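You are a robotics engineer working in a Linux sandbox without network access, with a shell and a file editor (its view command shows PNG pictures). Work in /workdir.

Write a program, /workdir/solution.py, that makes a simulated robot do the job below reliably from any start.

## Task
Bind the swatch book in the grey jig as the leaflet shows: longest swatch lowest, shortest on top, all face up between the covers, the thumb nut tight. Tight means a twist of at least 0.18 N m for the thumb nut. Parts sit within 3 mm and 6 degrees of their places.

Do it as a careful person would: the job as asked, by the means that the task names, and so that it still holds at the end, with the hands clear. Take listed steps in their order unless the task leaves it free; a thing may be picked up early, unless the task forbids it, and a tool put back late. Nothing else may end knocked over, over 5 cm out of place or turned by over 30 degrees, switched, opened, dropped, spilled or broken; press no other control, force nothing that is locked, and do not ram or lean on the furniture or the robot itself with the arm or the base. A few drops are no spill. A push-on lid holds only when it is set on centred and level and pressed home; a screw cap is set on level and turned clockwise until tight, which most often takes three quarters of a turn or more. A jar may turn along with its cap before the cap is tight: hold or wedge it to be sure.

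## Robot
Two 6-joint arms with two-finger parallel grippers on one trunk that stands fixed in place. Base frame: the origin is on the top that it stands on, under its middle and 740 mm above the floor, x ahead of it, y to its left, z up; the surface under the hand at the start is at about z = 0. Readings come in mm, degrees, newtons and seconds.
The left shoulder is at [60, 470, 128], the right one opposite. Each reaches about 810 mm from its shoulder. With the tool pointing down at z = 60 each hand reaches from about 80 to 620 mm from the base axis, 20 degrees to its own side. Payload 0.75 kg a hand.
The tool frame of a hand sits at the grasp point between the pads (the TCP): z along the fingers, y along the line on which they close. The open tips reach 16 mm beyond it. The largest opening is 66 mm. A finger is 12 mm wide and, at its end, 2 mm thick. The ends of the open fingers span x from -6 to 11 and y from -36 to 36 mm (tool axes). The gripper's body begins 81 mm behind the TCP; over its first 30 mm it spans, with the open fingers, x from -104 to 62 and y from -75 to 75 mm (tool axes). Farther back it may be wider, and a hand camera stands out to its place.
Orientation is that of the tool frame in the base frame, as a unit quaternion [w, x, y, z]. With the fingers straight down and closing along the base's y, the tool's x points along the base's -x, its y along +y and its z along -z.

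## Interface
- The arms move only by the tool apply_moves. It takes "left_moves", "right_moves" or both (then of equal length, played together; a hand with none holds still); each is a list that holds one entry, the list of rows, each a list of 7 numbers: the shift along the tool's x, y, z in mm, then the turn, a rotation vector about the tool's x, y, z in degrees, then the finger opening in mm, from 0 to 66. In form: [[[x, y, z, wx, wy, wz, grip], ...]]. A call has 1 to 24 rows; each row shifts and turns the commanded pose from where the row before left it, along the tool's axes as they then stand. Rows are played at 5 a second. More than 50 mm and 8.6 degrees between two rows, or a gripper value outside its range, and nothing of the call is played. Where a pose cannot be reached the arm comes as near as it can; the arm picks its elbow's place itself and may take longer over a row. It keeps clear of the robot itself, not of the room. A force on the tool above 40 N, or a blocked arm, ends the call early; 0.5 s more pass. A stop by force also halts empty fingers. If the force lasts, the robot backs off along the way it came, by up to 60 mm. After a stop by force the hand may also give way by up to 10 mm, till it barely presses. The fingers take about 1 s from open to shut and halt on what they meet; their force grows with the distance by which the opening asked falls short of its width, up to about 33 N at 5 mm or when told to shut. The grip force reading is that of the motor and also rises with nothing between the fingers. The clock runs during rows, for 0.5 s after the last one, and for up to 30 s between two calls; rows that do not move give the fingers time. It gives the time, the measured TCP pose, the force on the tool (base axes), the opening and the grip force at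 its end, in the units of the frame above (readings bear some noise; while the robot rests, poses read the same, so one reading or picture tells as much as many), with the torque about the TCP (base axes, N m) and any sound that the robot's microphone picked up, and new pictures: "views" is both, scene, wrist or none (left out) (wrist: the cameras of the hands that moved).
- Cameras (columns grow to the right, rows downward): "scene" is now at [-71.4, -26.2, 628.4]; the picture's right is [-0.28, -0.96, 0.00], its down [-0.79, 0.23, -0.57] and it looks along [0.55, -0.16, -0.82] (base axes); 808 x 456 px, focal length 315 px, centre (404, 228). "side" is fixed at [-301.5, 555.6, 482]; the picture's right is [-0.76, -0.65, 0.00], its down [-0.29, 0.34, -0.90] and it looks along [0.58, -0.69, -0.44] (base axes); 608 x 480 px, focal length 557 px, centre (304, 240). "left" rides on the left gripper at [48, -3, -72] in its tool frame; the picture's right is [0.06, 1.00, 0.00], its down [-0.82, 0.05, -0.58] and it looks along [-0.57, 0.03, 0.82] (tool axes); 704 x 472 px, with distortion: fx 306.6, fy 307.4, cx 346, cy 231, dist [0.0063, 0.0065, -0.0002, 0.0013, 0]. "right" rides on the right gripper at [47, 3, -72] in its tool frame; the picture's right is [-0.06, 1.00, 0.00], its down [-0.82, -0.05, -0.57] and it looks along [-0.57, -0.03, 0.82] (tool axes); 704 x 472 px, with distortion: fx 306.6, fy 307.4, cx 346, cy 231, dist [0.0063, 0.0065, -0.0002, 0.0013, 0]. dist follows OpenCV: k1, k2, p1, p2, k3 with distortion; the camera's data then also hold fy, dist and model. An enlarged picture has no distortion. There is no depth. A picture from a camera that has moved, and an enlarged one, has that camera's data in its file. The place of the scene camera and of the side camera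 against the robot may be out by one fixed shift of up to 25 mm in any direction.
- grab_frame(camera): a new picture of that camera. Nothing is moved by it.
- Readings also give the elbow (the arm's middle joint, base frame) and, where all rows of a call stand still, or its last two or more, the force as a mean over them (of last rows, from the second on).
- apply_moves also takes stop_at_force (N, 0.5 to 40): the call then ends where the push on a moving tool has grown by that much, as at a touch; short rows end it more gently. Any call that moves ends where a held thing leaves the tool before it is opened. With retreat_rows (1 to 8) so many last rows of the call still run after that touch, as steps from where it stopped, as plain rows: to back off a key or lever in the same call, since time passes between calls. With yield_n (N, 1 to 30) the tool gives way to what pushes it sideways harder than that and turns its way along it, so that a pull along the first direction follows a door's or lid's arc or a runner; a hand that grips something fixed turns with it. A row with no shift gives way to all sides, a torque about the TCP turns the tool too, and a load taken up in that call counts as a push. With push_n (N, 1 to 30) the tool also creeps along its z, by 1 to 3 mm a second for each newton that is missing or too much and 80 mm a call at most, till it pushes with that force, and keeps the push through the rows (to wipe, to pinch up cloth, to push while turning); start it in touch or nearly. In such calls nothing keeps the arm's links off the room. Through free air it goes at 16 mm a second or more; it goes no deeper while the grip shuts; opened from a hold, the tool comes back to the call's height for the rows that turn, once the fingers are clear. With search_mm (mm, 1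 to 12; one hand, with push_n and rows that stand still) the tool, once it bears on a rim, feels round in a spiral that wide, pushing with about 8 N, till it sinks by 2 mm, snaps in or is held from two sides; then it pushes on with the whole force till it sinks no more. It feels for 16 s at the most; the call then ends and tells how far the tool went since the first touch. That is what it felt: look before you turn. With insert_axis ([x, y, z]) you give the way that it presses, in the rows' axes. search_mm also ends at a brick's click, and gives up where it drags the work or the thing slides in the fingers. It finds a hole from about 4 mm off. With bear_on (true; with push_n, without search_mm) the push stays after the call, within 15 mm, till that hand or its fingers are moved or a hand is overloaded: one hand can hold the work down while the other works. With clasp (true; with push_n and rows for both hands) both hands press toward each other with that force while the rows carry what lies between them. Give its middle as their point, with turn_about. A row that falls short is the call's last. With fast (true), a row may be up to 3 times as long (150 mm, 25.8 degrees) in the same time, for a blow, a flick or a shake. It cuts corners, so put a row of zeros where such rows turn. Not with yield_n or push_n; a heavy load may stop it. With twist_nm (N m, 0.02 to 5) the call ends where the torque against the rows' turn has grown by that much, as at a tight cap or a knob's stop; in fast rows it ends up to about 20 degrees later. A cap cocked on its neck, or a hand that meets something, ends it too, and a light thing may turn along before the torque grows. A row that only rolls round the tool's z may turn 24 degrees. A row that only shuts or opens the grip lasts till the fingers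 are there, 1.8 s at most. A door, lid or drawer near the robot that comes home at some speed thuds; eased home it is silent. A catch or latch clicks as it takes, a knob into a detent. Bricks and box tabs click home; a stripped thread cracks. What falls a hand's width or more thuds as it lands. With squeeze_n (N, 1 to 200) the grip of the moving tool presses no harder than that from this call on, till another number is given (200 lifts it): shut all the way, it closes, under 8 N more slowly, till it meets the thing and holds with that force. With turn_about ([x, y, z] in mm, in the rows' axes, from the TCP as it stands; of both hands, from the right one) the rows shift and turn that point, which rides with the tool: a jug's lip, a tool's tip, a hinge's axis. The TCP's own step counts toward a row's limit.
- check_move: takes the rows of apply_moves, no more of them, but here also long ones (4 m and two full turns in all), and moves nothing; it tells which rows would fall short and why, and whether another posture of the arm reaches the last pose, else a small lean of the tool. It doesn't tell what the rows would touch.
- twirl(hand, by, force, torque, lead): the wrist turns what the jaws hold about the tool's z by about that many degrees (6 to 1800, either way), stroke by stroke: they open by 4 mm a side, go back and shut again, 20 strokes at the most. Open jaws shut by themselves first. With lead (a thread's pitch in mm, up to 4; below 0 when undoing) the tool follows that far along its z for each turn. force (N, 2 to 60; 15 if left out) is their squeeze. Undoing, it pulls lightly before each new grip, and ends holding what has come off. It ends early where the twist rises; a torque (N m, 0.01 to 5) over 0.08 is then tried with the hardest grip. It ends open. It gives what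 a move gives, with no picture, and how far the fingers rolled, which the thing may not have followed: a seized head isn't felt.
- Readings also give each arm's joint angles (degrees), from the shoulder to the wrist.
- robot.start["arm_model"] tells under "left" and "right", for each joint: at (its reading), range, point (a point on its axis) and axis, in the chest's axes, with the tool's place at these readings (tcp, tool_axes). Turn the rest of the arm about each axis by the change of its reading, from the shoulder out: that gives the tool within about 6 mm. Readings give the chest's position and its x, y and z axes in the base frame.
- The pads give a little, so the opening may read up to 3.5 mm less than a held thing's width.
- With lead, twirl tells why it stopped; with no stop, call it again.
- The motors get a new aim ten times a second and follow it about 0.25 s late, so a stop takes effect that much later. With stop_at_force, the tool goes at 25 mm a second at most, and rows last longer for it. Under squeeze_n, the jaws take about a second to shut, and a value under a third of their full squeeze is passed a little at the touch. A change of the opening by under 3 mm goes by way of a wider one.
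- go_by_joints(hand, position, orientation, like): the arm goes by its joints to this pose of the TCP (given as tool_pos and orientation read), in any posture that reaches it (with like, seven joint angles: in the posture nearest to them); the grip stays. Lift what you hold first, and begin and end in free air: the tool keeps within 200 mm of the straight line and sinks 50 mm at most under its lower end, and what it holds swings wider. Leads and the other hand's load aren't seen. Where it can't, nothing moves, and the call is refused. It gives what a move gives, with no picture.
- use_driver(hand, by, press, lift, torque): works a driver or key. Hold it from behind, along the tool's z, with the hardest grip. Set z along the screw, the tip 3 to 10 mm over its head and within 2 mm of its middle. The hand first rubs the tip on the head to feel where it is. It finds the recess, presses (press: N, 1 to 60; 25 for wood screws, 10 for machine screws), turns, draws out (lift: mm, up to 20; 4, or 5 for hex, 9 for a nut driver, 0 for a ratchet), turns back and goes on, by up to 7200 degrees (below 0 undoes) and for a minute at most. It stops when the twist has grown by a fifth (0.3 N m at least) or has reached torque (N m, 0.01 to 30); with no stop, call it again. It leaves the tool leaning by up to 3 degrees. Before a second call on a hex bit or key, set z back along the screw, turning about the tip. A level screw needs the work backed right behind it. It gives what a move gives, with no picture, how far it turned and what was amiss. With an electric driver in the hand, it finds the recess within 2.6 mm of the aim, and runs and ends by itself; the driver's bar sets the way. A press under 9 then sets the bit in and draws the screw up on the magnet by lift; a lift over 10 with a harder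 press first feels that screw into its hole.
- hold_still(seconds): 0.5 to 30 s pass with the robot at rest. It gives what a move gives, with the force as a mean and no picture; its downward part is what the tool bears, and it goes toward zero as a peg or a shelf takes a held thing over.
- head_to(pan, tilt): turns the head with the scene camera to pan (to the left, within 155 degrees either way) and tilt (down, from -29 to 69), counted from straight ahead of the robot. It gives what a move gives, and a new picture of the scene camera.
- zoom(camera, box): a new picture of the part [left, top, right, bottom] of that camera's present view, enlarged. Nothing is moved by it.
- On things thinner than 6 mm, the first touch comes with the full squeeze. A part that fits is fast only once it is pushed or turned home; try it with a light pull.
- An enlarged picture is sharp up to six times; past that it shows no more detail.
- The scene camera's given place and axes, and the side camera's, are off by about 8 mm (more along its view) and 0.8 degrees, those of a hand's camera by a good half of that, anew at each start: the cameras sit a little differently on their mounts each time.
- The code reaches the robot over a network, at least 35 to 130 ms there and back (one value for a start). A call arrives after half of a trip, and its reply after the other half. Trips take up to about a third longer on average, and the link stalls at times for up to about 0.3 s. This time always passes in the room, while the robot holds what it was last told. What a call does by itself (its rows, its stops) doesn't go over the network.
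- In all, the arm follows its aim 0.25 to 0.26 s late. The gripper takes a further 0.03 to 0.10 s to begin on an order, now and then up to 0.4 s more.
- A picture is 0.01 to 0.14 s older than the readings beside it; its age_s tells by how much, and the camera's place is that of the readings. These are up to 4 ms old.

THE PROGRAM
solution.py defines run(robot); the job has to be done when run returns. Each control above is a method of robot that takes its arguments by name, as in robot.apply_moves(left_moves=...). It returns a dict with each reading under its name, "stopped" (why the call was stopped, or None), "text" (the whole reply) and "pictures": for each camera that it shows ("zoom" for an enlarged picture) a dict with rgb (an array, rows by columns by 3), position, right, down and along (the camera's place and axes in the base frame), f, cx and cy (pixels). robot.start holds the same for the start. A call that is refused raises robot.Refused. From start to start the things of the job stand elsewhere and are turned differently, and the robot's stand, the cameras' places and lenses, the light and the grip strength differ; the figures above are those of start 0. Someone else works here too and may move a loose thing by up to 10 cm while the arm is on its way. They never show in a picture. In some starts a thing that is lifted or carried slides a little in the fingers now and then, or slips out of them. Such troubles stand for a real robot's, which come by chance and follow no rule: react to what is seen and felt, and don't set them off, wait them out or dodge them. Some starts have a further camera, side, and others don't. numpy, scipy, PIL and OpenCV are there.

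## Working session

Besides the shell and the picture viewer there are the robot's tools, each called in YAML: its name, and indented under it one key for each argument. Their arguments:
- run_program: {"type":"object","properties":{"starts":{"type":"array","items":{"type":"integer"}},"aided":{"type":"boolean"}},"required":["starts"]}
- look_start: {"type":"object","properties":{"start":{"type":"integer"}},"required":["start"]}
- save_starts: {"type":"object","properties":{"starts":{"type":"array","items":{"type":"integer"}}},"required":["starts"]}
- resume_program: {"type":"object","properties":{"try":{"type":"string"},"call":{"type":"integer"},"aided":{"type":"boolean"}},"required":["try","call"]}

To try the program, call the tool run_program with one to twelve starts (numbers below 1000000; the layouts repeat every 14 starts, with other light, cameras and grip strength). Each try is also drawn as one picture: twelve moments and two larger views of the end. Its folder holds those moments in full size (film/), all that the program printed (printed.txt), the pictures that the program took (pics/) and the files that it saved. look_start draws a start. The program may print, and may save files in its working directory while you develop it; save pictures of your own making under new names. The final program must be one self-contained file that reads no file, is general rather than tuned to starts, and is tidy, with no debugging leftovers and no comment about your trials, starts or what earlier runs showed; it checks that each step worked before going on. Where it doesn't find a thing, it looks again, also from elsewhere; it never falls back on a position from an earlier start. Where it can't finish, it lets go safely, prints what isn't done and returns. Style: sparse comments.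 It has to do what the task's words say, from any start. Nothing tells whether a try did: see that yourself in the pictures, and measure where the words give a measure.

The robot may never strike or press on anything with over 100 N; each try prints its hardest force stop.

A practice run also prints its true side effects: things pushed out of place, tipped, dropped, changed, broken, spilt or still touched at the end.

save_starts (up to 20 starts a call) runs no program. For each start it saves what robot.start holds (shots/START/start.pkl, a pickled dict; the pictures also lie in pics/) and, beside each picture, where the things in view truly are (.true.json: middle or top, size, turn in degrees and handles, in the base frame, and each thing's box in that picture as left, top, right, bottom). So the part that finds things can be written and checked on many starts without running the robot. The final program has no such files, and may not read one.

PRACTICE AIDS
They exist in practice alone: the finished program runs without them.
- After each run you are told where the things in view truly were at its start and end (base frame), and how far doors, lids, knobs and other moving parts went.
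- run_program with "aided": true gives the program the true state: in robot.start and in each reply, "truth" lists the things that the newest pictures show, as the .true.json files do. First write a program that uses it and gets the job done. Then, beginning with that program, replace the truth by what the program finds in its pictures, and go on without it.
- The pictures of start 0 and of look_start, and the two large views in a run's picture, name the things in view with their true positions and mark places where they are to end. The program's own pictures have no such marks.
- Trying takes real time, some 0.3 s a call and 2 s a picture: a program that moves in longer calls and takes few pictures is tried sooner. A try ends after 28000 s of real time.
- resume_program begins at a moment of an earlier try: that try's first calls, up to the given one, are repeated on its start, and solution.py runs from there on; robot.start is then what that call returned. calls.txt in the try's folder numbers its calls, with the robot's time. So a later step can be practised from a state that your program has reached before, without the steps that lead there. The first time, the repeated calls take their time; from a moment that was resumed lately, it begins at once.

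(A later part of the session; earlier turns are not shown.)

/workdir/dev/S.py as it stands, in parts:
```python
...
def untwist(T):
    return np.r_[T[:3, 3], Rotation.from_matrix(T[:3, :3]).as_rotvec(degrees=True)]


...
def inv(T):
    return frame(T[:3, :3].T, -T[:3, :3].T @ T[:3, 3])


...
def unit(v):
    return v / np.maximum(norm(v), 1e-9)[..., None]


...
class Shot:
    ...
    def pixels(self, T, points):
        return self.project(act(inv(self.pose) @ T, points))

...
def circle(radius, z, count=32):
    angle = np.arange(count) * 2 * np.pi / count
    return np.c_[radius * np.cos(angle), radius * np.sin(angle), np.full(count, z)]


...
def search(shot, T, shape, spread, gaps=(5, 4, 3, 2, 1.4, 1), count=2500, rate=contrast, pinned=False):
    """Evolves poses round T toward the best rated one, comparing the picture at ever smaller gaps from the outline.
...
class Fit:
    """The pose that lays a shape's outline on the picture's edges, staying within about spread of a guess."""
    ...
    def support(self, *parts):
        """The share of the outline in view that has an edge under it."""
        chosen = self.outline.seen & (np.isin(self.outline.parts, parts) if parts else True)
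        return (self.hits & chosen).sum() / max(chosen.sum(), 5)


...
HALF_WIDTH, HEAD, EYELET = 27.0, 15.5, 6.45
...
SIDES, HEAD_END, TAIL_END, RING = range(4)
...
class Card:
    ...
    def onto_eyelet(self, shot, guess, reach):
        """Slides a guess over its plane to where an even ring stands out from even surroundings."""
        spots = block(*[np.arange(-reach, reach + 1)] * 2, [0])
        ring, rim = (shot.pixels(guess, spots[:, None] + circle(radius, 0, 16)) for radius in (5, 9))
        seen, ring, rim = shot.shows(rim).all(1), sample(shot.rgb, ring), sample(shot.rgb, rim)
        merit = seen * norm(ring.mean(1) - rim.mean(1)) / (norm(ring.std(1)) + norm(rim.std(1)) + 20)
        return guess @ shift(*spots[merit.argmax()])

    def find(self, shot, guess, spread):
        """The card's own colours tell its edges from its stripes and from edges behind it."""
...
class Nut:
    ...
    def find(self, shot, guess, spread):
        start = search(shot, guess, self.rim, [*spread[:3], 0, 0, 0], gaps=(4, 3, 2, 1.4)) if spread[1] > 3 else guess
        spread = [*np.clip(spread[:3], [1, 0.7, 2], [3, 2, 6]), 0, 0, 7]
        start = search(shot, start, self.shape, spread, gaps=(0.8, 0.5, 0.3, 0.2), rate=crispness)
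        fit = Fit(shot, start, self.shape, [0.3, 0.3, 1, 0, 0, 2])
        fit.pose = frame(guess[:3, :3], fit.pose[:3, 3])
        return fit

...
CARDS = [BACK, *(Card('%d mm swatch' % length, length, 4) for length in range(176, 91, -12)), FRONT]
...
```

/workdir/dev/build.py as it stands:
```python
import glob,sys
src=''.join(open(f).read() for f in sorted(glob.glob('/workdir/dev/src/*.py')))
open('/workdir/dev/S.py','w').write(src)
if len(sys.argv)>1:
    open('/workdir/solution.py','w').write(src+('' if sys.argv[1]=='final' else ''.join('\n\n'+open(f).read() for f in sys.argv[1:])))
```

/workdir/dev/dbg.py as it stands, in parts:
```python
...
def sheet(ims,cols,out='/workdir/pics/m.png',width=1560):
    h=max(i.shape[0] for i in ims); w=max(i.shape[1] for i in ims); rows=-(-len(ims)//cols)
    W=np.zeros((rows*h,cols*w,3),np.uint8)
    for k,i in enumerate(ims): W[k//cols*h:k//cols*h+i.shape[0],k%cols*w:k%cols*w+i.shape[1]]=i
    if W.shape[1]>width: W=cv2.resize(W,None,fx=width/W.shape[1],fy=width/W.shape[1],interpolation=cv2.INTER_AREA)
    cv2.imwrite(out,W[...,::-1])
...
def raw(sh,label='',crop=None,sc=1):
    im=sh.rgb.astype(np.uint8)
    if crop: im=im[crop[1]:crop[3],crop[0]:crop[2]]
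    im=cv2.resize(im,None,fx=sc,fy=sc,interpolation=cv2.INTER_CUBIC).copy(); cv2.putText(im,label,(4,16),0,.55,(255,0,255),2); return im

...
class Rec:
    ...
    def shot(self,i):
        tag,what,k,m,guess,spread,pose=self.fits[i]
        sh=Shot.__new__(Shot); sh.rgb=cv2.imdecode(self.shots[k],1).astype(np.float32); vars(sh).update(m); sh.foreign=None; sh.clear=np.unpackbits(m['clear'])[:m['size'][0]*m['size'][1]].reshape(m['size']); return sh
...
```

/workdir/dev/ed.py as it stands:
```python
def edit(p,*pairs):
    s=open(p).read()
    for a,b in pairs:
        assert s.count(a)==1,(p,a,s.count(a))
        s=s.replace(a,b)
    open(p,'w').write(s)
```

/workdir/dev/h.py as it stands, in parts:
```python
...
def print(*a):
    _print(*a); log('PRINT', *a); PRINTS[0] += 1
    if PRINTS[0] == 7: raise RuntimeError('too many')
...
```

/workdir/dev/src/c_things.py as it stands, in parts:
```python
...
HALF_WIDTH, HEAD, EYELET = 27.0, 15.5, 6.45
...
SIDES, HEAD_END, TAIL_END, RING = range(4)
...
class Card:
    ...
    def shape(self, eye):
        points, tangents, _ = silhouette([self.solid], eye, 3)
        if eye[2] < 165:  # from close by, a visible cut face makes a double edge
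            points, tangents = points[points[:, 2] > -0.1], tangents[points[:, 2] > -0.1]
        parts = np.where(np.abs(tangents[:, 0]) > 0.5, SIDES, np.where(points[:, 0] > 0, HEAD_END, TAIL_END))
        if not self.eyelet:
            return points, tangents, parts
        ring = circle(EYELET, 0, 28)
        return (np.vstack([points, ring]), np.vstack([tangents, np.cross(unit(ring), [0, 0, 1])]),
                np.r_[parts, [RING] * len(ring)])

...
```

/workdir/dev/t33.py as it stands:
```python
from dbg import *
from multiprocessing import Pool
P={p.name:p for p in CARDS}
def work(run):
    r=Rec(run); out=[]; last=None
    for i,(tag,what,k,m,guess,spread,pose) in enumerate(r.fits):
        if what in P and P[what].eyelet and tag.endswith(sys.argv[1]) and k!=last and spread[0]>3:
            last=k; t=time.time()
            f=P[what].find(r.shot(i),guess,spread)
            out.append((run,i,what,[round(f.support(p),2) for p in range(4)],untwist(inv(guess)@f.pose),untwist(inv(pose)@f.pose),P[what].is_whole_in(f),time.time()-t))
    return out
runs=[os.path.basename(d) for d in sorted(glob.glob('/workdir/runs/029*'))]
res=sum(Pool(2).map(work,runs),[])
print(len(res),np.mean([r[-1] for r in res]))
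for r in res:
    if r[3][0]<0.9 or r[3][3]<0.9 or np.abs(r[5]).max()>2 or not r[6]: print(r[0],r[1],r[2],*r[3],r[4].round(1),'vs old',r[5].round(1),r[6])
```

```bash
cd /workdir/dev; python3 - <<'E'
from ed import edit
edit('src/c_things.py',
('''        parts = np.where(np.abs(tangents[:, 0]) > 0.5, SIDES, np.where(points[:, 0] > 0, HEAD_END, TAIL_END))
''','''        off_label = (points[:, 0] > HEAD - self.length + 12) | (points[:, 1] > 7) | (self.thickness > 4)
        points, tangents = points[off_label], tangents[off_label]
        parts = np.where(np.abs(tangents[:, 0]) > 0.5, SIDES, np.where(points[:, 0] > 0, HEAD_END, TAIL_END))
'''))
E
python3 build.py; OMP_NUM_THREADS=1 python3 t33.py look_for
```

```text
112 1.1941806759153093
029_start10 61 176 mm swatch 0.78 0.39 0.0 1.0 [ 1.4  3.5  2.2 -2.3  4.1  0.7] vs old [ 0.1  0.  -0.1  0.  -0.  -0. ] True
029_start10 88 176 mm swatch 0.81 0.22 0.0 1.0 [ 3.5  7.4  2.5 -2.2  3.3  1.9] vs old [ 0.  -0.  -0.   0.1 -0.4 -0.1] True
029_start10 116 176 mm swatch 0.89 1.0 0.0 0.36 [-0.9  3.4 10.5  0.4 -1.3  1.3] vs old [-0.7  0.   0.6  0.1 -0.1  0. ] True
029_start10 142 176 mm swatch 0.84 1.0 0.0 1.0 [ 5.7  8.7  2.2 -0.   0.5  2.4] vs old [ 0.6  0.1 -0.8  0.1 -1.8 -0.3] True
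029_start10 166 176 mm swatch 0.84 0.28 0.0 1.0 [ 3.9  5.1  1.8 -1.7  2.9  0.9] vs old [ 0.2  0.  -0.2  0.1 -0.1 -0. ] True
029_start11 61 176 mm swatch 0.8 0.78 1.0 1.0 [ 3.3 -0.3  0.4 -0.4  0.   0.3] vs old [-0.  -0.   0.   0.1  0.   0. ] True
029_start11 120 140 mm swatch 0.97 1.0 0.0 1.0 [-6.4 -6.4 -0.9 -0.8  0.4 -4.3] vs old [-13.2   1.1  10.7   1.2  -6.2   0.8] False
029_start11 132 128 mm swatch 0.0 0.22 0.0 0.64 [33.5 19.5 -1.9  0.7  2.5 -1.4] vs old [53.8 59.6 -8.3  0.9  2.8  2.4] True
029_start11 133 128 mm swatch 0.15 0.11 0.14 0.61 [ 41.3  20.2 -11.    4.5  -9.2  13. ] vs old [ 37.4  17.6  42.1  12.9 -10.1  16.8] True
029_start12 79 176 mm swatch 0.45 0.56 0.0 0.64 [-5.9 -3.7 15.4 -0.4  4.8  1.4] vs old [ 0.  -0.2 -0.1 -0.4 -0.3 -0.2] True
029_start12 80 176 mm swatch 0.6 0.56 0.0 0.36 [-11.   -4.3  26.8   0.5  -3.3   0.7] vs old [-12.9  -4.   24.6   3.7  -2.9  -0.5] True
029_start12 105 176 mm swatch 0.59 0.63 0.0 1.0 [ 0.9 -3.7  4.2 -2.3  2.5 -0.1] vs old [-0. -0.  0.  0.  0.  0.] True
029_start12 131 176 mm swatch 0.76 0.72 0.0 0.36 [-10.4  -4.4  27.2   0.1  -3.2   0.4] vs old [-0. -0.  0. -0. -0. -0.] True
029_start12 132 176 mm swatch 0.78 0.67 0.0 0.32 [-10.8  -4.4  27.8  -0.2  -3.4   0.4] vs old [-0.  -0.   0.  -0.  -0.1 -0. ] True
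029_start12 133 176 mm swatch 0.96 1.0 0.0 1.0 [ 1.1 -3.1  2.9 -0.5 -0.7  3.5] vs old [ 0.  0. -0. -0.  0.  0.] False
029_start12 134 176 mm swatch 0.73 0.78 0.0 0.43 [-16.3  -0.    4.2   2.2   4.2  -2.8] vs old [ 0. -0.  0.  0. -0. -0.] True
029_start13 54 176 mm swatch 0.74 0.61 0.75 0.93 [-6.4  3.1  2.7 -1.5  2.9 -0.9] vs old [ 0.1  0.1 -0.2 -0.6  0.2  0.1] True
029_start2 52 164 mm swatch 1.0 0.95 1.0 1.0 [  1.6 -15.8   0.6  -1.1  -0.7   8.2] vs old [-9.6  1.3  7.8  2.6 -4.   0.9] True
029_start2 181 164 mm swatch 1.0 1.0 1.0 1.0 [20.7 11.4  3.4 -0.1 -1.3  1.3] vs old [-9.   0.2  6.3  0.  -3.7  0.1] True
029_start6 36 176 mm swatch 0.97 0.44 1.0 1.0 [-2.6  1.2  0.5  0.9  0.   2.7] vs old [-2.8  0.   2.8  1.9 -1.2  0.1] True
029_start6 134 140 mm swatch 1.0 1.0 1.0 1.0 [-4.1  2.5 -0.3  1.4  0.6  2.6] vs old [-9.8 -0.7  8.6 -0.4 -5.2 -0.4] True
029_start8 61 176 mm swatch 0.82 1.0 0.0 0.29 [-12.1  -1.3   9.4   0.2   0.8   0.8] vs old [-11.1   2.    8.6   0.8  -3.6   0.9] True
029_start8 82 176 mm swatch 0.88 1.0 0.0 0.29 [-10.4  -0.6   8.6   0.3   1.3  -0.4] vs old [ 0.2  0.  -0.2  0.   0.   0. ] True
029_start8 85 176 mm swatch 0.73 1.0 0.62 0.36 [ -0.9 -11.8  -6.3  -0.4   1.7  -4.5] vs old [-7.4  1.7  6.6  0.6 -1.3  0.6] True
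029_start8 112 176 mm swatch 0.73 0.33 0.0 1.0 [ 4.1 -8.9  1.1 -2.   1.8 -0.1] vs old [ 4.  -7.5 20.4 -1.9  3.8  3.2] True
029_start8 113 176 mm swatch 0.75 0.33 0.0 1.0 [ 4.1 -8.9  1.1 -3.3  3.3  0.1] vs old [ 3.8 -0.  -4.9 -5.3 18.1  6.9] True
029_start8 114 176 mm swatch 0.96 1.0 0.0 1.0 [ 4.   2.   1.   0.3 -0.5 -0.4] vs old [-12.1   0.8  10.6   0.6  -4.7   0.4] False
029_start8 118 176 mm swatch 0.5 0.72 0.0 0.57 [ 19.5 -30.7  14.   -1.5   2.1  -2.5] vs old [ 18.5 -36.6   8.2   4.    3.3  -3. ] True
029_start9 48 164 mm swatch 1.0 1.0 1.0 1.0 [-4.4  2.5 -1.2  1.1  0.1 -0.1] vs old [-9.7  0.9  8.3  0.7 -4.1  0.5] True
```

```bash
cd /workdir/dev; cat > t32.py <<'E'
from dbg import *
L=[('029_start10',116),('029_start12',131),('029_start12',134),('029_start8',82),('029_start8',118),('029_start10',61)]
R={}
ims=[]
for r,i in L:
    R.setdefault(r,None); R[r]=R[r] or Rec(r); sh=R[r].shot(i); p=R[r].fits[i][4]
    u,v=sh.pixels(p,[[0,0,0]])[0].astype(int)
    ims.append(raw(sh,f'{r} {i}',(max(u-130,0),max(v-190,0),u+130,v+45),2))
sheet(ims,3)
E
python3 t32.py
```

```text
(no output)
```

View /workdir/pics/m.png

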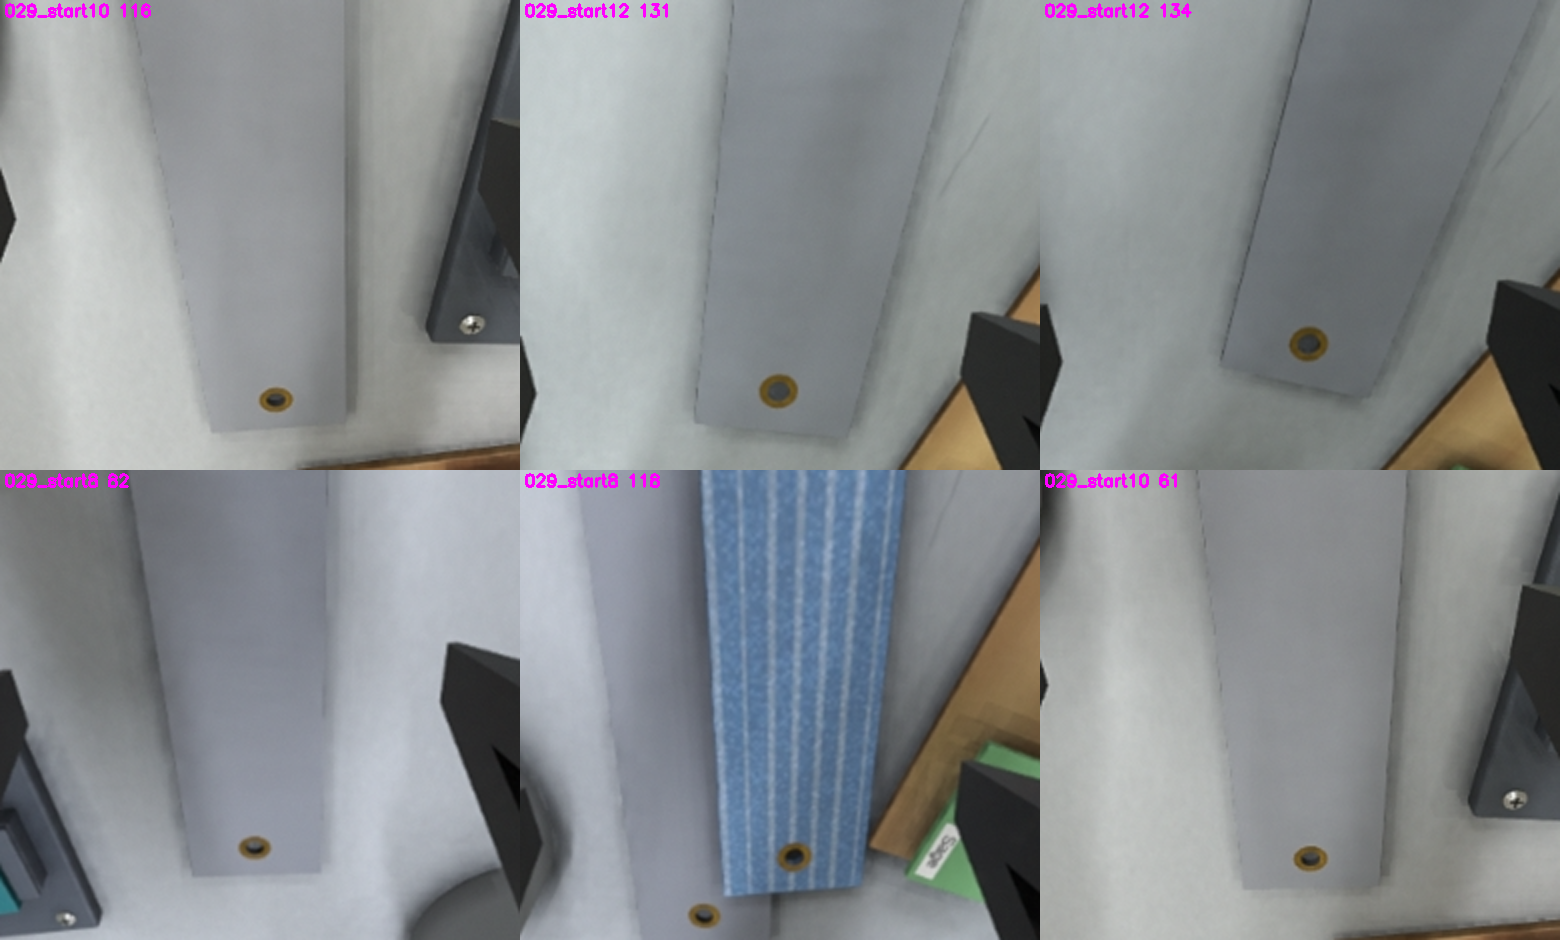

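```bash
cd /workdir/dev; cat > t34.py <<'E'
from dbg import *
from multiprocessing import Pool
P={p.name:p for p in CARDS}
ring=circle(EYELET,0,28)
def ring_shape(eye): return ring,np.cross(unit(ring),[0,0,1]),np.full(28,RING)
def work(run):
    r=Rec(run); out=[]; last=None
    for i,(tag,what,k,m,guess,spread,pose) in enumerate(r.fits):
        if what in P and P[what].eyelet and tag.endswith(sys.argv[1]) and k!=last and spread[0]>3:
            last=k; sh=r.shot(i)
            f0=Fit(sh,pose,P[what].shape,[0]*6)
            st=P[what].onto_eyelet(sh,guess,12+1.5*spread[0])
            f=Fit(sh,st,ring_shape,[10,10,10,0,0,0])
            out.append((run,i,what,f0.support(0),f0.support(3),f.support(),untwist(inv(pose)@f.pose)[:3],untwist(inv(guess)@f.pose)[:3]))
    return out
runs=[os.path.basename(d) for d in sorted(glob.glob('/workdir/runs/029*'))]
res=sum(Pool(2).map(work,runs),[])
good=[r for r in res if r[3]>0.9 and r[4]>0.9]
D=np.array([r[6] for r in good]); print(len(res),len(good),np.percentile(D,[2,10,50,90,98],axis=0))
for r in res:
    if not(r[3]>0.9 and r[4]>0.9) or abs(r[6][2])>4 or r[5]<0.9: print(*r[:3],'%.2f %.2f ring %.2f'%r[3:6],'vs old',r[6].round(1),'vs guess',r[7].round(1))
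E
OMP_NUM_THREADS=1 python3 t34.py look_for
```

```text
112 87 [[-1.37 -0.62 -6.46]
 [-0.16 -0.3  -5.51]
 [ 1.87 -0.04 -3.14]
 [ 4.14  0.2   0.19]
 [ 5.95  0.33  2.71]]
029_start10 61 176 mm swatch 0.76 1.00 ring 1.00 vs old [ 2.   0.2 -1.9] vs guess [3.1 3.6 0.3]
029_start10 88 176 mm swatch 0.82 1.00 ring 1.00 vs old [ 2.4  0.3 -2.1] vs guess [5.7 7.7 0.2]
029_start10 116 176 mm swatch 0.89 0.36 ring 1.00 vs old [ 9.9  1.6 -9.7] vs guess [9.9 5.2 0.4]
029_start10 142 176 mm swatch 0.76 1.00 ring 1.00 vs old [ 2.4  0.4 -2.8] vs guess [7.5 9.  0.1]
029_start10 166 176 mm swatch 0.82 1.00 ring 1.00 vs old [ 2.1  0.2 -2. ] vs guess [ 5.7  5.3 -0.1]
029_start11 31 176 mm swatch 0.97 1.00 ring 1.00 vs old [ 5.3  0.1 -5.8] vs guess [ 4.3 -5.7 -4.5]
029_start11 61 176 mm swatch 0.80 1.00 ring 1.00 vs old [ 6.1 -0.4 -5.9] vs guess [ 9.4 -0.8 -5.5]
029_start11 78 164 mm swatch 1.00 1.00 ring 1.00 vs old [ 4.1 -0.  -4.6] vs guess [-0.  -2.4 -5.5]
029_start11 90 152 mm swatch 1.00 1.00 ring 1.00 vs old [ 3.4  0.2 -4.2] vs guess [ 4.9  2.4 -3.5]
029_start11 108 140 mm swatch 1.00 1.00 ring 1.00 vs old [ 3.1  0.  -4.4] vs guess [-2.6 -3.8 -4.1]
029_start11 111 140 mm swatch 1.00 1.00 ring 1.00 vs old [ 3.5  0.2 -4.8] vs guess [-2.9 -4.5 -6.3]
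029_start11 114 140 mm swatch 1.00 1.00 ring 1.00 vs old [ 3.   0.4 -4.2] vs guess [-4.  -1.8 -4.5]
029_start11 117 140 mm swatch 1.00 1.00 ring 1.00 vs old [ 2.9  0.2 -4.7] vs guess [-4.2 -2.9 -5.3]
029_start11 120 140 mm swatch 0.59 0.36 ring 1.00 vs old [-10.    1.3   7.1] vs guess [-3.7 -6.6 -4.7]
029_start11 132 128 mm swatch 0.44 0.07 ring 0.79 vs old [50.4 58.5 -4.1] vs guess [29.9 18.6  2.4]
029_start11 133 128 mm swatch 1.00 0.00 ring 0.79 vs old [26.2 13.2 55. ] vs guess [29.9 18.6  2.4]
029_start12 79 176 mm swatch 0.49 0.71 ring 1.00 vs old [ 11.6   2.5 -16.2] vs guess [ 4.1 -0.8 -1.6]
029_start12 105 176 mm swatch 0.48 1.00 ring 1.00 vs old [ 3.5  1.3 -5.6] vs guess [ 4.2 -2.6 -1.6]
029_start12 131 176 mm swatch 0.77 0.36 ring 1.00 vs old [ 13.6   3.7 -29.9] vs guess [ 4.9 -0.5 -1.9]
029_start12 132 176 mm swatch 0.76 0.32 ring 1.00 vs old [ 13.9   3.9 -30.6] vs guess [ 4.9 -0.5 -1.9]
029_start12 133 176 mm swatch 0.96 1.00 ring 1.00 vs old [ 4.6 -0.3 -6.2] vs guess [ 5.8 -3.1 -3.2]
029_start12 134 176 mm swatch 0.67 0.36 ring 1.00 vs old [ 12.2   1.8 -18.4] vs guess [ -5.5   1.9 -15. ]
029_start13 30 176 mm swatch 0.96 1.00 ring 1.00 vs old [ 6.4 -0.6 -7. ] vs guess [ 9.  -0.9 -6.7]
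029_start13 54 176 mm swatch 0.71 0.82 ring 1.00 vs old [ 10.8   0.8 -10.2] vs guess [ 3.8  3.5 -7.8]
029_start13 71 164 mm swatch 1.00 1.00 ring 1.00 vs old [ 4.4 -0.2 -5.2] vs guess [ 1.6  4.2 -6.8]
029_start13 84 152 mm swatch 1.00 1.00 ring 1.00 vs old [ 4.1 -0.2 -5.4] vs guess [ 2.1  3.3 -6.2]
029_start13 98 140 mm swatch 1.00 1.00 ring 1.00 vs old [ 4.1 -0.7 -5.6] vs guess [ 5.7 -8.1 -6.6]
029_start13 138 104 mm swatch 1.00 1.00 ring 1.00 vs old [ 3.1 -0.5 -5.5] vs guess [ 5.3 -6.8 -6.7]
029_start13 150 92 mm swatch 1.00 1.00 ring 1.00 vs old [ 2.5 -0.1 -6. ] vs guess [-1.   2.1 -6.4]
029_start13 164 front cover 1.00 1.00 ring 1.00 vs old [-3.3  0.1  6.5] vs guess [-0.   2.1  5.2]
029_start2 39 176 mm swatch 0.97 1.00 ring 1.00 vs old [ 5.8 -0.6 -6.3] vs guess [ 8.5 -2.3 -5.3]
029_start2 52 164 mm swatch 0.75 0.43 ring 1.00 vs old [-8.7  1.1  7. ] vs guess [  2.4 -15.9  -0.2]
029_start2 181 164 mm swatch 0.75 0.36 ring 1.00 vs old [-6.8  0.1  4.3] vs guess [22.7 11.3  1.4]
029_start5 51 164 mm swatch 1.00 1.00 ring 1.00 vs old [ 4.   0.1 -4.5] vs guess [ 6.9  1.4 -4.8]
029_start5 63 152 mm swatch 1.00 1.00 ring 1.00 vs old [ 4.4  0.1 -5.5] vs guess [ 5.6  1.1 -5.6]
029_start5 145 92 mm swatch 1.00 1.00 ring 1.00 vs old [ 1.9  0.3 -4.3] vs guess [ 3.5  2.4 -4.5]
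029_start6 134 140 mm swatch 0.63 0.32 ring 1.00 vs old [-6.1 -1.1  4. ] vs guess [-0.8  2.4 -5.3]
029_start6 222 104 mm swatch 1.00 1.00 ring 1.00 vs old [ 2.6 -0.4 -5.2] vs guess [-1.   0.3 -5.8]
029_start6 323 front cover 1.00 1.00 ring 0.79 vs old [-0.1  0.1 -0.4] vs guess [  3.7 -10.3   1.6]
029_start7 29 176 mm swatch 0.96 1.00 ring 1.00 vs old [ 5.3 -0.  -5.9] vs guess [ 6.9 -1.  -6.2]
029_start7 74 140 mm swatch 1.00 1.00 ring 1.00 vs old [ 3.6 -0.1 -4.9] vs guess [ 6.  -0.8 -6.2]
029_start7 99 116 mm swatch 1.00 1.00 ring 1.00 vs old [ 2.4 -0.2 -4.2] vs guess [ 2.9 -0.7 -4.6]
029_start7 121 104 mm swatch 1.00 1.00 ring 1.00 vs old [ 2.4 -0.1 -4.7] vs guess [ 4.  -1.3 -6. ]
029_start8 37 176 mm swatch 0.98 1.00 ring 1.00 vs old [ 4.2  0.1 -4.4] vs guess [ 5.6  2.7 -3.7]
029_start8 61 176 mm swatch 0.66 0.75 ring 1.00 vs old [ 5.1 -0.8 -5.5] vs guess [ 2.9 -4.3 -5.9]
029_start8 82 176 mm swatch 0.90 0.29 ring 1.00 vs old [ 14.8  -2.9 -14.6] vs guess [ 3.9 -3.5 -6.1]
029_start8 85 176 mm swatch 0.65 0.93 ring 1.00 vs old [-1.  -0.4  0.1] vs guess [  5.  -14.4 -13.1]
029_start8 112 176 mm swatch 0.20 0.00 ring 1.00 vs old [ 5.7 -7.5 18.4] vs guess [ 5.9 -8.9 -0.8]
029_start8 113 176 mm swatch 0.22 0.61 ring 1.00 vs old [ 5.  -0.  -7.2] vs guess [ 5.9 -8.9 -0.8]
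029_start8 114 176 mm swatch 0.81 0.25 ring 1.00 vs old [-7.4  1.   5.4] vs guess [ 8.3  2.1 -4.6]
029_start8 118 176 mm swatch 1.00 1.00 ring 1.00 vs old [ 32.2 -35.8  -8.6] vs guess [ 33.5 -31.3  -2.5]
029_start9 48 164 mm swatch 0.73 0.32 ring 1.00 vs old [-6.3  1.   4.6] vs guess [-1.3  2.6 -5.2]
029_start9 145 92 mm swatch 1.00 1.00 ring 1.00 vs old [ 1.6  0.1 -4.3] vs guess [-2.2  4.3 -5. ]
```

```bash
cd /workdir/dev; cat > t35.py <<'E'
from dbg import *
from multiprocessing import Pool
P={p.name:p for p in CARDS}
def work(run):
    r=Rec(run); out=[]; last=None
    for i,(tag,what,k,m,guess,spread,pose) in enumerate(r.fits):
        if what=='176 mm swatch' and k!=last and tag.endswith(('look_for','seize')):
            last=k; sh=r.shot(i); c=P[what]
            f=c.find(sh,guess,spread)
            if f.support(RING)>0.9 and f.support(SIDES)>0.9: continue
            near=np.minimum(spread,[0.7,0.7,8,4,5,3])
            st=c.onto_eyelet(sh,guess,12+1.5*spread[0])
            st=search(sh,st,c.shape,near,(3,2,1.4,1,0.7),rate=crispness,pinned=True)
            g=Fit(sh,guess,c.shape,spread,st)
            out.append((run,i,tag,[round(f.support(p),2) for p in (0,1,3)],untwist(inv(guess)@f.pose).round(1),[round(g.support(p),2) for p in (0,1,3)],untwist(inv(guess)@g.pose).round(1)))
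    return out
runs=[os.path.basename(d) for d in sorted(glob.glob('/workdir/runs/029*'))]
res=sum(Pool(2).map(work,runs),[])
for r in res: print(r[0][4:],r[1],r[2][-4:],*r[3],r[4],'|',*r[5],r[6])
E
OMP_NUM_THREADS=1 python3 t35.py
```

```text
start10 61 _for 0.78 0.39 1.0 [ 1.4  3.5  2.2 -2.3  4.1  0.7] | 0.92 0.61 1.0 [ 1.8  3.3  1.8 -0.6 -0.3 -0.2]
start10 62 eize 0.82 0.33 1.0 [-0.6 -5.9 -2.5  0.3 -2.1 -0.8] | 0.82 0.33 1.0 [-0.6 -5.9 -2.5  0.3 -2.1 -0.8]
start10 63 eize 0.87 0.56 1.0 [-0.2 -1.1 -0.1  0.5 -1.9 -0.5] | 0.68 0.33 1.0 [-0.8 -1.2  0.5  0.2 -0.6 -0.1]
start10 88 _for 0.81 0.22 1.0 [ 3.5  7.4  2.5 -2.2  3.3  1.9] | 0.95 1.0 1.0 [ 4.1  7.3  2.2  0.  -0.7  1.2]
start10 89 eize 0.78 0.39 1.0 [-1.  -6.1 -2.6  0.2 -2.1 -0.8] | 0.8 0.5 1.0 [-1.1 -6.2 -2.5  0.3 -2.3 -0.8]
start10 90 eize 0.88 0.5 1.0 [ 0.4  0.2 -0.4  0.6 -2.1 -0.5] | 0.63 0.44 1.0 [-0.4  0.1  0.5  0.2 -0.4  0.1]
start10 116 _for 0.89 1.0 0.36 [-0.9  3.4 10.5  0.4 -1.3  1.3] | 0.95 1.0 1.0 [ 8.3  4.9  2.3 -0.  -0.7  1.4]
start10 117 eize 0.89 0.94 1.0 [ 7.8 -3.8 -6.9 -0.3 -0.1 -0.2] | 0.78 0.94 0.29 [-1.4 -2.5  3.6  0.  -0.  -0.5]
start10 118 eize 0.75 0.89 1.0 [ 0.5 -0.6 -0.4 -0.1  0.1 -0.1] | 0.75 0.89 1.0 [ 0.5 -0.6 -0.4 -0.1  0.1 -0.1]
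start10 142 _for 0.84 1.0 1.0 [ 5.7  8.7  2.2 -0.   0.5  2.4] | 0.94 1.0 1.0 [ 5.9  8.6  1.9 -0.1 -0.4  2.2]
start10 143 eize 0.78 0.33 1.0 [-2.5 -6.4 -6.2 -1.2 -0.9 -0.5] | 0.67 0.94 0.64 [-7.4 -5.6  1.2  0.  -0.2 -2. ]
start10 144 eize 0.83 0.78 1.0 [-0.7 -0.5 -0.5  0.5 -1.8 -0.5] | 0.7 0.56 1.0 [-0.7 -0.4 -0.5  0.3 -1.2 -0.3]
start10 166 _for 0.84 0.28 1.0 [ 3.9  5.1  1.8 -1.7  2.9  0.9] | 0.93 0.5 1.0 [ 3.7  4.9  2.2 -0.3 -0.4  0.2]
start10 167 eize 0.89 0.78 0.64 [-5.7 -8.5 -4.6  0.2 -3.5 -1. ] | 0.9 0.89 0.57 [-5.7 -8.6 -4.6  0.4 -3.5 -1. ]
start10 168 eize 0.65 0.33 1.0 [-1.4 -1.  -0.8  0.5 -1.9 -0.4] | 0.68 0.22 0.89 [-2.2 -1.1  0.1  0.   0.2  0.3]
start11 61 _for 0.8 0.78 1.0 [ 3.3 -0.3  0.4 -0.4  0.   0.3] | 0.8 0.78 1.0 [ 3.3 -0.3  0.4 -0.4  0.   0.3]
start11 62 eize 0.77 0.78 1.0 [ 0.4  5.4 -0.3  0.3 -0.2  0. ] | 0.77 0.78 1.0 [ 0.4  5.4 -0.3  0.3 -0.2  0. ]
start11 63 eize 0.87 0.89 1.0 [-0.2 -0.2  0.4 -0.  -0.1 -0. ] | 0.87 0.89 1.0 [-0.2 -0.2  0.4 -0.  -0.1 -0. ]
start12 79 _for 0.45 0.56 0.64 [-5.9 -3.7 15.4 -0.4  4.8  1.4] | 0.94 0.5 0.57 [-2.7 -1.7 10.7  2.5 -1.5  1. ]
start12 80 _for 0.6 0.56 0.36 [-11.   -4.3  26.8   0.5  -3.3   0.7] | 0.52 0.53 1.0 [ 2.6 -1.2  1.2 -3.6  1.4  0. ]
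start12 81 eize 0.74 0.44 1.0 [-0.7 -1.9 -2.8  0.8  1.2 -0.1] | 0.94 0.83 1.0 [-0.7 -2.  -2.6  1.8 -0.2 -0.4]
start12 82 eize 0.77 0.72 1.0 [-0.2 -0.9 -0.2  0.6 -0.9 -0.4] | 0.67 0.5 1.0 [-0.6 -0.9  0.3  0.2  0.2  0. ]
start12 105 _for 0.59 0.63 1.0 [ 0.9 -3.7  4.2 -2.3  2.5 -0.1] | 0.4 0.67 1.0 [ 1.1 -3.4  3.7 -0.8  1.5  0.5]
start12 106 eize 0.84 0.61 1.0 [-2.1  0.1 -5.8  0.3 -2.7  0.6] | 0.44 0.83 0.79 [-6.  -0.1 -0.4 -0.4 -0.5 -1.2]
start12 107 eize 0.72 0.83 1.0 [ 0.1 -1.4 -0.2  0.4 -0.4 -0. ] | 0.72 0.83 1.0 [ 0.1 -1.4 -0.2  0.4 -0.4 -0. ]
start12 131 _for 0.76 0.72 0.36 [-10.4  -4.4  27.2   0.1  -3.2   0.4] | 0.96 0.61 0.57 [-2.2 -1.6 11.1  2.2 -1.7  0.8]
start12 132 _for 0.78 0.67 0.32 [-10.8  -4.4  27.8  -0.2  -3.4   0.4] | 0.72 0.53 1.0 [ 2.1 -1.4  3.1 -4.1  3.8  0.8]
start12 134 _for 0.73 0.78 0.43 [-16.3  -0.    4.2   2.2   4.2  -2.8] | 0.9 0.89 0.61 [-9.8  1.4 -7.5 -0.1 -0.6 -5.4]
start12 135 eize 0.25 0.67 0.61 [ 1.2  2.  -7.4 -1.   0.7 -1.9] | 0.26 0.61 0.61 [ 1.1  2.  -7.3 -1.   0.7 -1.9]
start12 136 eize 0.58 0.28 1.0 [  8.1   1.6 -16.4  -6.1   1.4  -3.7] | 0.79 0.56 1.0 [  9.5   1.3 -18.4  -5.3  -3.3  -3.1]
start12 137 eize 0.57 0.22 0.93 [ 0.4  1.7 -1.  -0.  -0.7  1.7] | 0.57 0.22 0.93 [ 0.4  1.7 -1.  -0.  -0.7  1.7]
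start13 54 _for 0.74 0.61 0.93 [-6.4  3.1  2.7 -1.5  2.9 -0.9] | 0.91 0.67 1.0 [-2.3  3.2 -1.2 -0.4  1.8 -1.2]
start13 55 eize 0.68 1.0 0.71 [ 0.9 -2.9 -4.8  0.7 -1.4  0.1] | 0.54 0.94 0.64 [-3.3 -2.5  0.5 -0.5  1.1 -1.6]
start13 56 eize 0.72 0.67 1.0 [-0.  -0.4 -1.9 -0.3 -0.9 -0.1] | 0.72 0.67 1.0 [-0.  -0.4 -1.9 -0.2 -0.9 -0.1]
start8 61 _for 0.82 1.0 0.29 [-12.1  -1.3   9.4   0.2   0.8   0.8] | 0.79 1.0 1.0 [-1.5 -3.6 -1.1  0.6  0.3  0.9]
start8 62 eize 0.76 0.72 1.0 [ 1.7  5.1 -0.2  1.  -3.4  0.5] | 0.79 0.72 1.0 [ 1.6  5.1 -0.2  1.  -3.4  0.5]
start8 63 eize 0.87 0.89 1.0 [-0.4 -0.3  0.  -0.2 -0.5  0.1] | 0.87 0.89 1.0 [-0.4 -0.3  0.  -0.2 -0.5  0.1]
start8 82 _for 0.88 1.0 0.29 [-10.4  -0.6   8.6   0.3   1.3  -0.4] | 0.75 1.0 1.0 [-0.7 -2.8 -1.1  0.6  0.4 -0.3]
start8 83 eize 0.75 1.0 0.21 [ 3.6  4.8 -3.3 -0.8  0.5 -0.5] | 0.49 1.0 0.64 [ 2.8  3.5 -2.  -1.5  1.6 -1.1]
start8 84 eize 0.65 0.28 1.0 [ 8.9  2.7 -9.5  2.1  4.8 -1.8] | 0.64 0.28 1.0 [ 8.9  2.7 -9.6  2.1  4.7 -1.8]
start8 85 _for 0.73 1.0 0.36 [ -0.9 -11.8  -6.3  -0.4   1.7  -4.5] | 0.67 1.0 0.68 [ -1.2 -14.7  -6.1  -0.4   2.5  -4.2]
start8 86 eize 0.67 0.28 1.0 [-4.5  5.3 -6.2  2.1  1.6 -1. ] | 0.67 0.28 1.0 [-4.5  5.3 -6.2  2.1  1.6 -1. ]
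start8 87 eize 0.55 0.28 0.82 [-1.5  0.2 -0.7  0.2 -0.8  1.1] | 0.65 0.28 0.96 [-2.   0.3 -0.2 -0.  -0.9  0. ]
start8 112 _for 0.73 0.33 1.0 [ 4.1 -8.9  1.1 -2.   1.8 -0.1] | 0.84 0.56 0.32 [-9.1 -6.3 14.2  0.3 -1.2 -0.4]
start8 113 _for 0.75 0.33 1.0 [ 4.1 -8.9  1.1 -3.3  3.3  0.1] | 0.89 0.56 0.57 [-6.  -7.8 12.6  8.3 -3.4  0.3]
start8 118 _for 0.5 0.72 0.57 [ 19.5 -30.7  14.   -1.5   2.1  -2.5] | 0.9 0.79 1.0 [ 26.2 -30.1   5.6   1.5  -3.6   0.4]
```

```bash
cd /workdir/dev; cat > t35.py <<'E'
from dbg import *
from multiprocessing import Pool
P={p.name:p for p in CARDS}
def vivid(sh,a,b):
    s=copy.copy(sh); lum=sh.rgb.mean(2,keepdims=True)
    s.rgb=(a*lum+b*cv2.GaussianBlur(sh.rgb-lum,(0,0),0.7)+100).astype(np.float32); return s
def work(run):
    r=Rec(run); out=[]; last=None
    for i,(tag,what,k,m,guess,spread,pose) in enumerate(r.fits):
        if what=='176 mm swatch' and k!=last and tag.endswith(('look_for','seize')):
            last=k; sh=r.shot(i); c=P[what]
            f=c.find(sh,guess,spread)
            if f.support(RING)>0.9 and f.support(SIDES)>0.9: continue
            o=[]
            for g in (f,c.find(vivid(sh,0.3,3),guess,spread),c.find(vivid(sh,0.1,3),guess,spread)):
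                o.append('%.2f %.2f %.2f %-38s'%(*[g.support(p) for p in (0,1,3)],untwist(inv(guess)@g.pose).round(1)))
            out.append((run,i,tag,o))
    return out
runs=[os.path.basename(d) for d in sorted(glob.glob('/workdir/runs/029*'))]
res=sum(Pool(2).map(work,runs),[])
for r in res: print(r[0][9:],r[1],r[2][-2:],'|'.join(r[3]))
E
OMP_NUM_THREADS=1 python3 t35.py | sed 's/  */ /g'
```

```text
10 61 or 0.78 0.39 1.00 [ 1.4 3.5 2.2 -2.3 4.1 0.7] |0.53 0.22 1.00 [ 1.2 3.3 2.2 -0.9 -0.6 -0.3] |0.01 0.00 1.00 [ 3.5 3.6 0. -0. -1. -0.4] 
10 62 ze 0.82 0.33 1.00 [-0.6 -5.9 -2.5 0.3 -2.1 -0.8] |0.54 0.22 1.00 [-0.8 -5.9 -2.2 0. -0.9 -0.6] |0.10 0.00 1.00 [-0.9 -5.9 -2.1 0.3 -0.6 -0.5] 
10 63 ze 0.87 0.56 1.00 [-0.2 -1.1 -0.1 0.5 -1.9 -0.5] |0.57 0.50 1.00 [-0.2 -1.1 -0.1 0.5 -1.5 -0.4] |0.00 0.00 1.00 [-0.4 -1.2 0.1 0.2 -0.2 -0. ] 
10 88 or 0.81 0.22 1.00 [ 3.5 7.4 2.5 -2.2 3.3 1.9] |0.55 0.17 1.00 [ 3.5 7.4 2.4 -0.9 -0.8 1.2] |0.00 0.00 1.00 [ 5.7 7.7 0.3 0. -1. 0. ] 
10 89 ze 0.78 0.39 1.00 [-1. -6.1 -2.6 0.2 -2.1 -0.8] |0.52 0.33 1.00 [-1.1 -6.1 -2.5 -0.1 -0.9 -0.6] |0.09 0.00 1.00 [-1.2 -6.1 -2.4 0.4 -0.5 -0.4] 
10 90 ze 0.88 0.50 1.00 [ 0.4 0.2 -0.4 0.6 -2.1 -0.5] |0.44 0.28 1.00 [-0.5 0.1 0.6 0.1 -0.4 0.1] |0.00 0.00 1.00 [-0.1 0.1 0.1 0.1 -0.3 -0. ] 
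10 116 or 0.89 1.00 0.36 [-0.9 3.4 10.5 0.4 -1.3 1.3] |0.51 0.67 1.00 [ 7.6 4.9 2.6 -0.5 -1.2 1.4] |0.00 0.00 1.00 [ 7.9 5.2 2.3 -0.1 -0.7 0.2] 
10 117 ze 0.89 0.94 1.00 [ 7.8 -3.8 -6.9 -0.3 -0.1 -0.2] |0.52 0.44 1.00 [ 8.2 -3.8 -7.4 -0.9 0.2 -0.3] |0.00 0.00 1.00 [ 7.4 -3.7 -6.5 0. 1. 0. ] 
10 118 ze 0.75 0.89 1.00 [ 0.5 -0.6 -0.4 -0.1 0.1 -0.1] |0.38 0.56 1.00 [ 0.5 -0.5 -0.5 -0.4 0.5 -0. ] |0.00 0.00 1.00 [ 0.9 -0.5 -0.9 0. 0.2 0. ] 
10 142 or 0.84 1.00 1.00 [ 5.7 8.7 2.2 -0. 0.5 2.4] |0.57 0.83 1.00 [ 5.2 8.6 2.4 -0.3 -1. 2.1] |0.00 0.00 1.00 [ 5.5 8.9 2. -0.1 -0.7 0.2] 
10 143 ze 0.78 0.33 1.00 [-2.5 -6.4 -6.2 -1.2 -0.9 -0.5] |0.52 0.28 1.00 [-2.3 -6.4 -6.5 -1.1 -0.7 -0.5] |0.02 0.00 1.00 [-2.5 -6.3 -6.1 0.1 -0.1 -0.1] 
10 144 ze 0.83 0.78 1.00 [-0.7 -0.5 -0.5 0.5 -1.8 -0.5] |0.30 0.28 1.00 [-1.1 -0.5 -0.1 0.1 -0.5 -0. ] |0.00 0.00 1.00 [-0.8 -0.5 -0.4 0.1 -0.2 -0. ] 
10 166 or 0.84 0.28 1.00 [ 3.9 5.1 1.8 -1.7 2.9 0.9] |0.59 0.33 1.00 [ 3.1 5. 2.6 -0.5 -0.8 0.2] |0.03 0.00 1.00 [ 6. 5.3 -0.3 -0. -1. 0.1] 
10 167 ze 0.89 0.78 0.64 [-5.7 -8.5 -4.6 0.2 -3.5 -1. ] |0.51 0.11 1.00 [-4.3 -8.1 -6.9 -0.4 -0.5 -0.5] |0.06 0.00 1.00 [-4.6 -8. -6.5 0.3 -0.2 -0.3] 
10 168 ze 0.65 0.33 1.00 [-1.4 -1. -0.8 0.5 -1.9 -0.4] |0.44 0.17 1.00 [-2. -1. -0.2 0.3 -0.4 0.1] |0.00 0.00 1.00 [-1.6 -1. -0.6 0.1 -0.3 -0. ] 
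11 61 or 0.80 0.78 1.00 [ 3.3 -0.3 0.4 -0.4 0. 0.3] |0.20 0.33 1.00 [ 2.5 -0.4 1.1 -0.6 -1.1 0.4] |0.00 0.00 1.00 [ 5.7 -0.7 -1.9 -0.2 -0.8 0. ] 
11 62 ze 0.77 0.78 1.00 [ 0.4 5.4 -0.3 0.3 -0.2 0. ] |0.30 0.28 1.00 [ 0.6 5.4 -0.6 0.7 0.3 -0. ] |0.00 0.00 1.00 [ 2.2 5.4 -2.6 0. 0.1 0. ] 
11 63 ze 0.87 0.89 1.00 [-0.2 -0.2 0.4 -0. -0.1 -0. ] |0.08 0.50 1.00 [ 0.1 -0.3 0. 0. -0.1 -0. ] |0.00 0.00 1.00 [ 0.9 -0.3 -0.7 -0. 0.2 0. ] 
12 79 or 0.45 0.56 0.64 [-5.9 -3.7 15.4 -0.4 4.8 1.4] |0.11 0.06 1.00 [ 2.6 -1.2 1.1 -0.7 -0.2 1.3] |0.00 0.00 1.00 [ 4.7 -0.6 -2.6 0.1 -0.2 0. ] 
12 80 or 0.60 0.56 0.36 [-11. -4.3 26.8 0.5 -3.3 0.7] |0.13 0.11 1.00 [ 2.4 -1.3 1.5 -2.7 0.1 1.2] |0.00 0.00 1.00 [ 5.2 -0.4 -3.5 0.4 -1. 0. ] 
12 81 ze 0.74 0.44 1.00 [-0.7 -1.9 -2.8 0.8 1.2 -0.1] |0.51 0.39 1.00 [-0.4 -1.9 -3.1 1. 0.3 -0.4] |0.00 0.00 1.00 [ 0.5 -1.9 -4.3 0.5 0.2 0. ] 
12 82 ze 0.77 0.72 1.00 [-0.2 -0.9 -0.2 0.6 -0.9 -0.4] |0.04 0.56 1.00 [-0.1 -0.9 -0.2 0.3 -0.1 -0.2] |0.00 0.00 1.00 [ 0.1 -0.9 -0.5 0.2 -0. 0. ] 
12 105 or 0.59 0.63 1.00 [ 0.9 -3.7 4.2 -2.3 2.5 -0.1] |0.10 0.06 1.00 [ 3.7 -2.8 -0.7 -0.4 0.3 1.5] |0.00 0.00 1.00 [ 4.7 -2.5 -2.6 0.1 -0.2 0. ] 
12 106 ze 0.84 0.61 1.00 [-2.1 0.1 -5.8 0.3 -2.7 0.6] |0.34 0.28 1.00 [-1.9 0.2 -6.2 0.1 -2.2 0.6] |0.00 0.00 1.00 [-2.4 0.2 -5.6 0.3 -0.2 0. ] 
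12 107 ze 0.72 0.83 1.00 [ 0.1 -1.4 -0.2 0.4 -0.4 -0. ] |0.04 0.78 1.00 [ 0.3 -1.4 -0.4 0.4 -0.3 -0.1] |0.00 0.00 1.00 [ 0.5 -1.4 -0.7 0.1 0.1 0. ] 
12 131 or 0.76 0.72 0.36 [-10.4 -4.4 27.2 0.1 -3.2 0.4] |0.18 0.16 1.00 [ 3.4 -1. 0.7 -1.5 0. 1. ] |0.00 0.00 1.00 [ 5.4 -0.4 -2.8 0.1 -0.3 0. ] 
12 132 or 0.78 0.67 0.32 [-10.8 -4.4 27.8 -0.2 -3.4 0.4] |0.18 0.16 1.00 [ 3.3 -1.1 1. -2.7 0.1 0.9] |0.00 0.00 1.00 [ 6.1 -0.2 -4.1 0.3 -1.6 0. ] 
12 134 or 0.73 0.78 0.43 [-16.3 -0. 4.2 2.2 4.2 -2.8] |0.44 0.00 1.00 [ -6.7 1.5 -12.7 -0.7 1.1 -5.3] |0.00 0.00 1.00 [ -4.7 2.2 -16.4 -0.2 0.2 0. ] 
12 135 ze 0.25 0.67 0.61 [ 1.2 2. -7.4 -1. 0.7 -1.9] |0.01 0.17 0.79 [ 2.9 1. -9.7 0.2 1.3 0.9] |0.00 0.00 0.75 [ 2.1 1.1 -8.6 0.1 1.6 0. ] 
12 136 ze 0.58 0.28 1.00 [ 8.1 1.6 -16.4 -6.1 1.4 -3.7] |0.04 0.17 1.00 [ 11.2 1.6 -20.5 -3.9 -3.6 -2.6] |0.00 0.00 1.00 [ 9.5 1.5 -18.3 -1.4 -0.5 0. ] 
12 137 ze 0.57 0.22 0.93 [ 0.4 1.7 -1. -0. -0.7 1.7] |0.12 0.22 0.93 [ 0.6 1.8 -1. -0.1 -0.5 0.6] |0.00 0.00 1.00 [-0.2 1.7 -0.2 0.1 -0.3 -0. ] 
13 54 or 0.74 0.61 0.93 [-6.4 3.1 2.7 -1.5 2.9 -0.9] |0.42 0.22 1.00 [-3. 3.3 -0.8 -0.4 0.4 -1.4] |0.00 0.00 1.00 [ 0.3 3.5 -4.1 0.1 -0.5 0. ] 
13 55 ze 0.68 1.00 0.71 [ 0.9 -2.9 -4.8 0.7 -1.4 0.1] |0.47 0.06 1.00 [ 2.4 -2.6 -7.2 -0.2 0.2 0.3] |0.00 0.00 1.00 [ 2. -2.4 -6.7 0.1 0.4 0. ] 
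13 56 ze 0.72 0.67 1.00 [-0. -0.4 -1.9 -0.3 -0.9 -0.1] |0.11 0.00 1.00 [-0.3 -0.3 -1.6 0. 0.1 0.2] |0.00 0.00 1.00 [-0.2 -0.3 -1.7 0. 0.1 0. ] 
8 61 or 0.82 1.00 0.29 [-12.1 -1.3 9.4 0.2 0.8 0.8] |0.41 0.72 1.00 [-0.8 -3.9 -1.8 -0.1 1. 0.6] |0.00 0.00 1.00 [-0.4 -4.1 -2.3 -0.1 -0.2 0.8] 
8 62 ze 0.76 0.72 1.00 [ 1.7 5.1 -0.2 1. -3.4 0.5] |0.44 0.22 1.00 [ 1.5 5.1 -0. 1.2 -0.7 -0.2] |0.00 0.00 1.00 [ 2.1 5.1 -0.8 0. -0.4 0. ] 
8 63 ze 0.87 0.89 1.00 [-0.4 -0.3 0. -0.2 -0.5 0.1] |0.27 0.67 1.00 [-0.2 -0.3 -0.2 -0.1 -0.2 0. ] |0.00 0.00 1.00 [ 0.4 -0.4 -0.9 -0. 0.1 0. ] 
8 82 or 0.88 1.00 0.29 [-10.4 -0.6 8.6 0.3 1.3 -0.4] |0.35 0.72 1.00 [ 0.2 -3.2 -2. 0.1 0.6 -0.5] |0.00 0.00 1.00 [ 0.4 -3.3 -2.3 -0.1 -0.2 -0.6] 
8 83 ze 0.75 1.00 0.21 [ 3.6 4.8 -3.3 -0.8 0.5 -0.5] |0.37 0.39 1.00 [ 9.6 2.7 -10.3 0. 0. -0.4] |0.00 0.00 1.00 [ 7.4 2.8 -7.7 0. 1.4 0. ] 
8 84 ze 0.65 0.28 1.00 [ 8.9 2.7 -9.5 2.1 4.8 -1.8] |0.38 0.33 1.00 [ 10.3 2.6 -11.2 0.1 -0.2 -0.3] |0.00 0.00 1.00 [ 11.4 2.6 -12.7 -0.6 0.4 0. ] 
8 85 or 0.73 1.00 0.36 [ -0.9 -11.8 -6.3 -0.4 1.7 -4.5] |0.34 0.89 1.00 [ 7. -14.5 -15. -0.2 -0.3 -4.4] |0.00 0.00 1.00 [ 3.2 -14.2 -11.2 -0.2 -0. 0. ] 
8 86 ze 0.67 0.28 1.00 [-4.5 5.3 -6.2 2.1 1.6 -1. ] |0.46 0.17 1.00 [-3.7 5.2 -7.3 1.3 -0.7 -0.3] |0.00 0.00 1.00 [-3.6 5.2 -7.5 0. -0.2 0. ] 
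8 87 ze 0.55 0.28 0.82 [-1.5 0.2 -0.7 0.2 -0.8 1.1] |0.32 0.22 1.00 [-2.1 0.3 -0.2 -0.1 -0.5 -0.1] |0.00 0.00 1.00 [-1.5 0.3 -0.9 -0.1 -0.3 -0. ] 
8 112 or 0.73 0.33 1.00 [ 4.1 -8.9 1.1 -2. 1.8 -0.1] |0.25 0.22 1.00 [ 3.8 -8.8 1.4 -0.5 -1. -0.4] |0.00 0.00 1.00 [ 5.2 -8.9 -0.1 0.1 -0.8 0. ] 
8 113 or 0.75 0.33 1.00 [ 4.1 -8.9 1.1 -3.3 3.3 0.1] |0.25 0.22 1.00 [ 3.8 -8.8 1.5 -0.6 -1.2 -0.4] |0.00 0.00 1.00 [ 7.1 -9. -2.1 0.5 -2.7 -0. ] 
8 118 or 0.50 0.72 0.57 [ 19.5 -30.7 14. -1.5 2.1 -2.5] |1.00 1.00 1.00 [-0.5 4.5 4. -5.6 -1.1 0.6] |1.00 1.00 1.00 [-1.3 4.4 5.1 -5.9 -1.3 0.6] 
```

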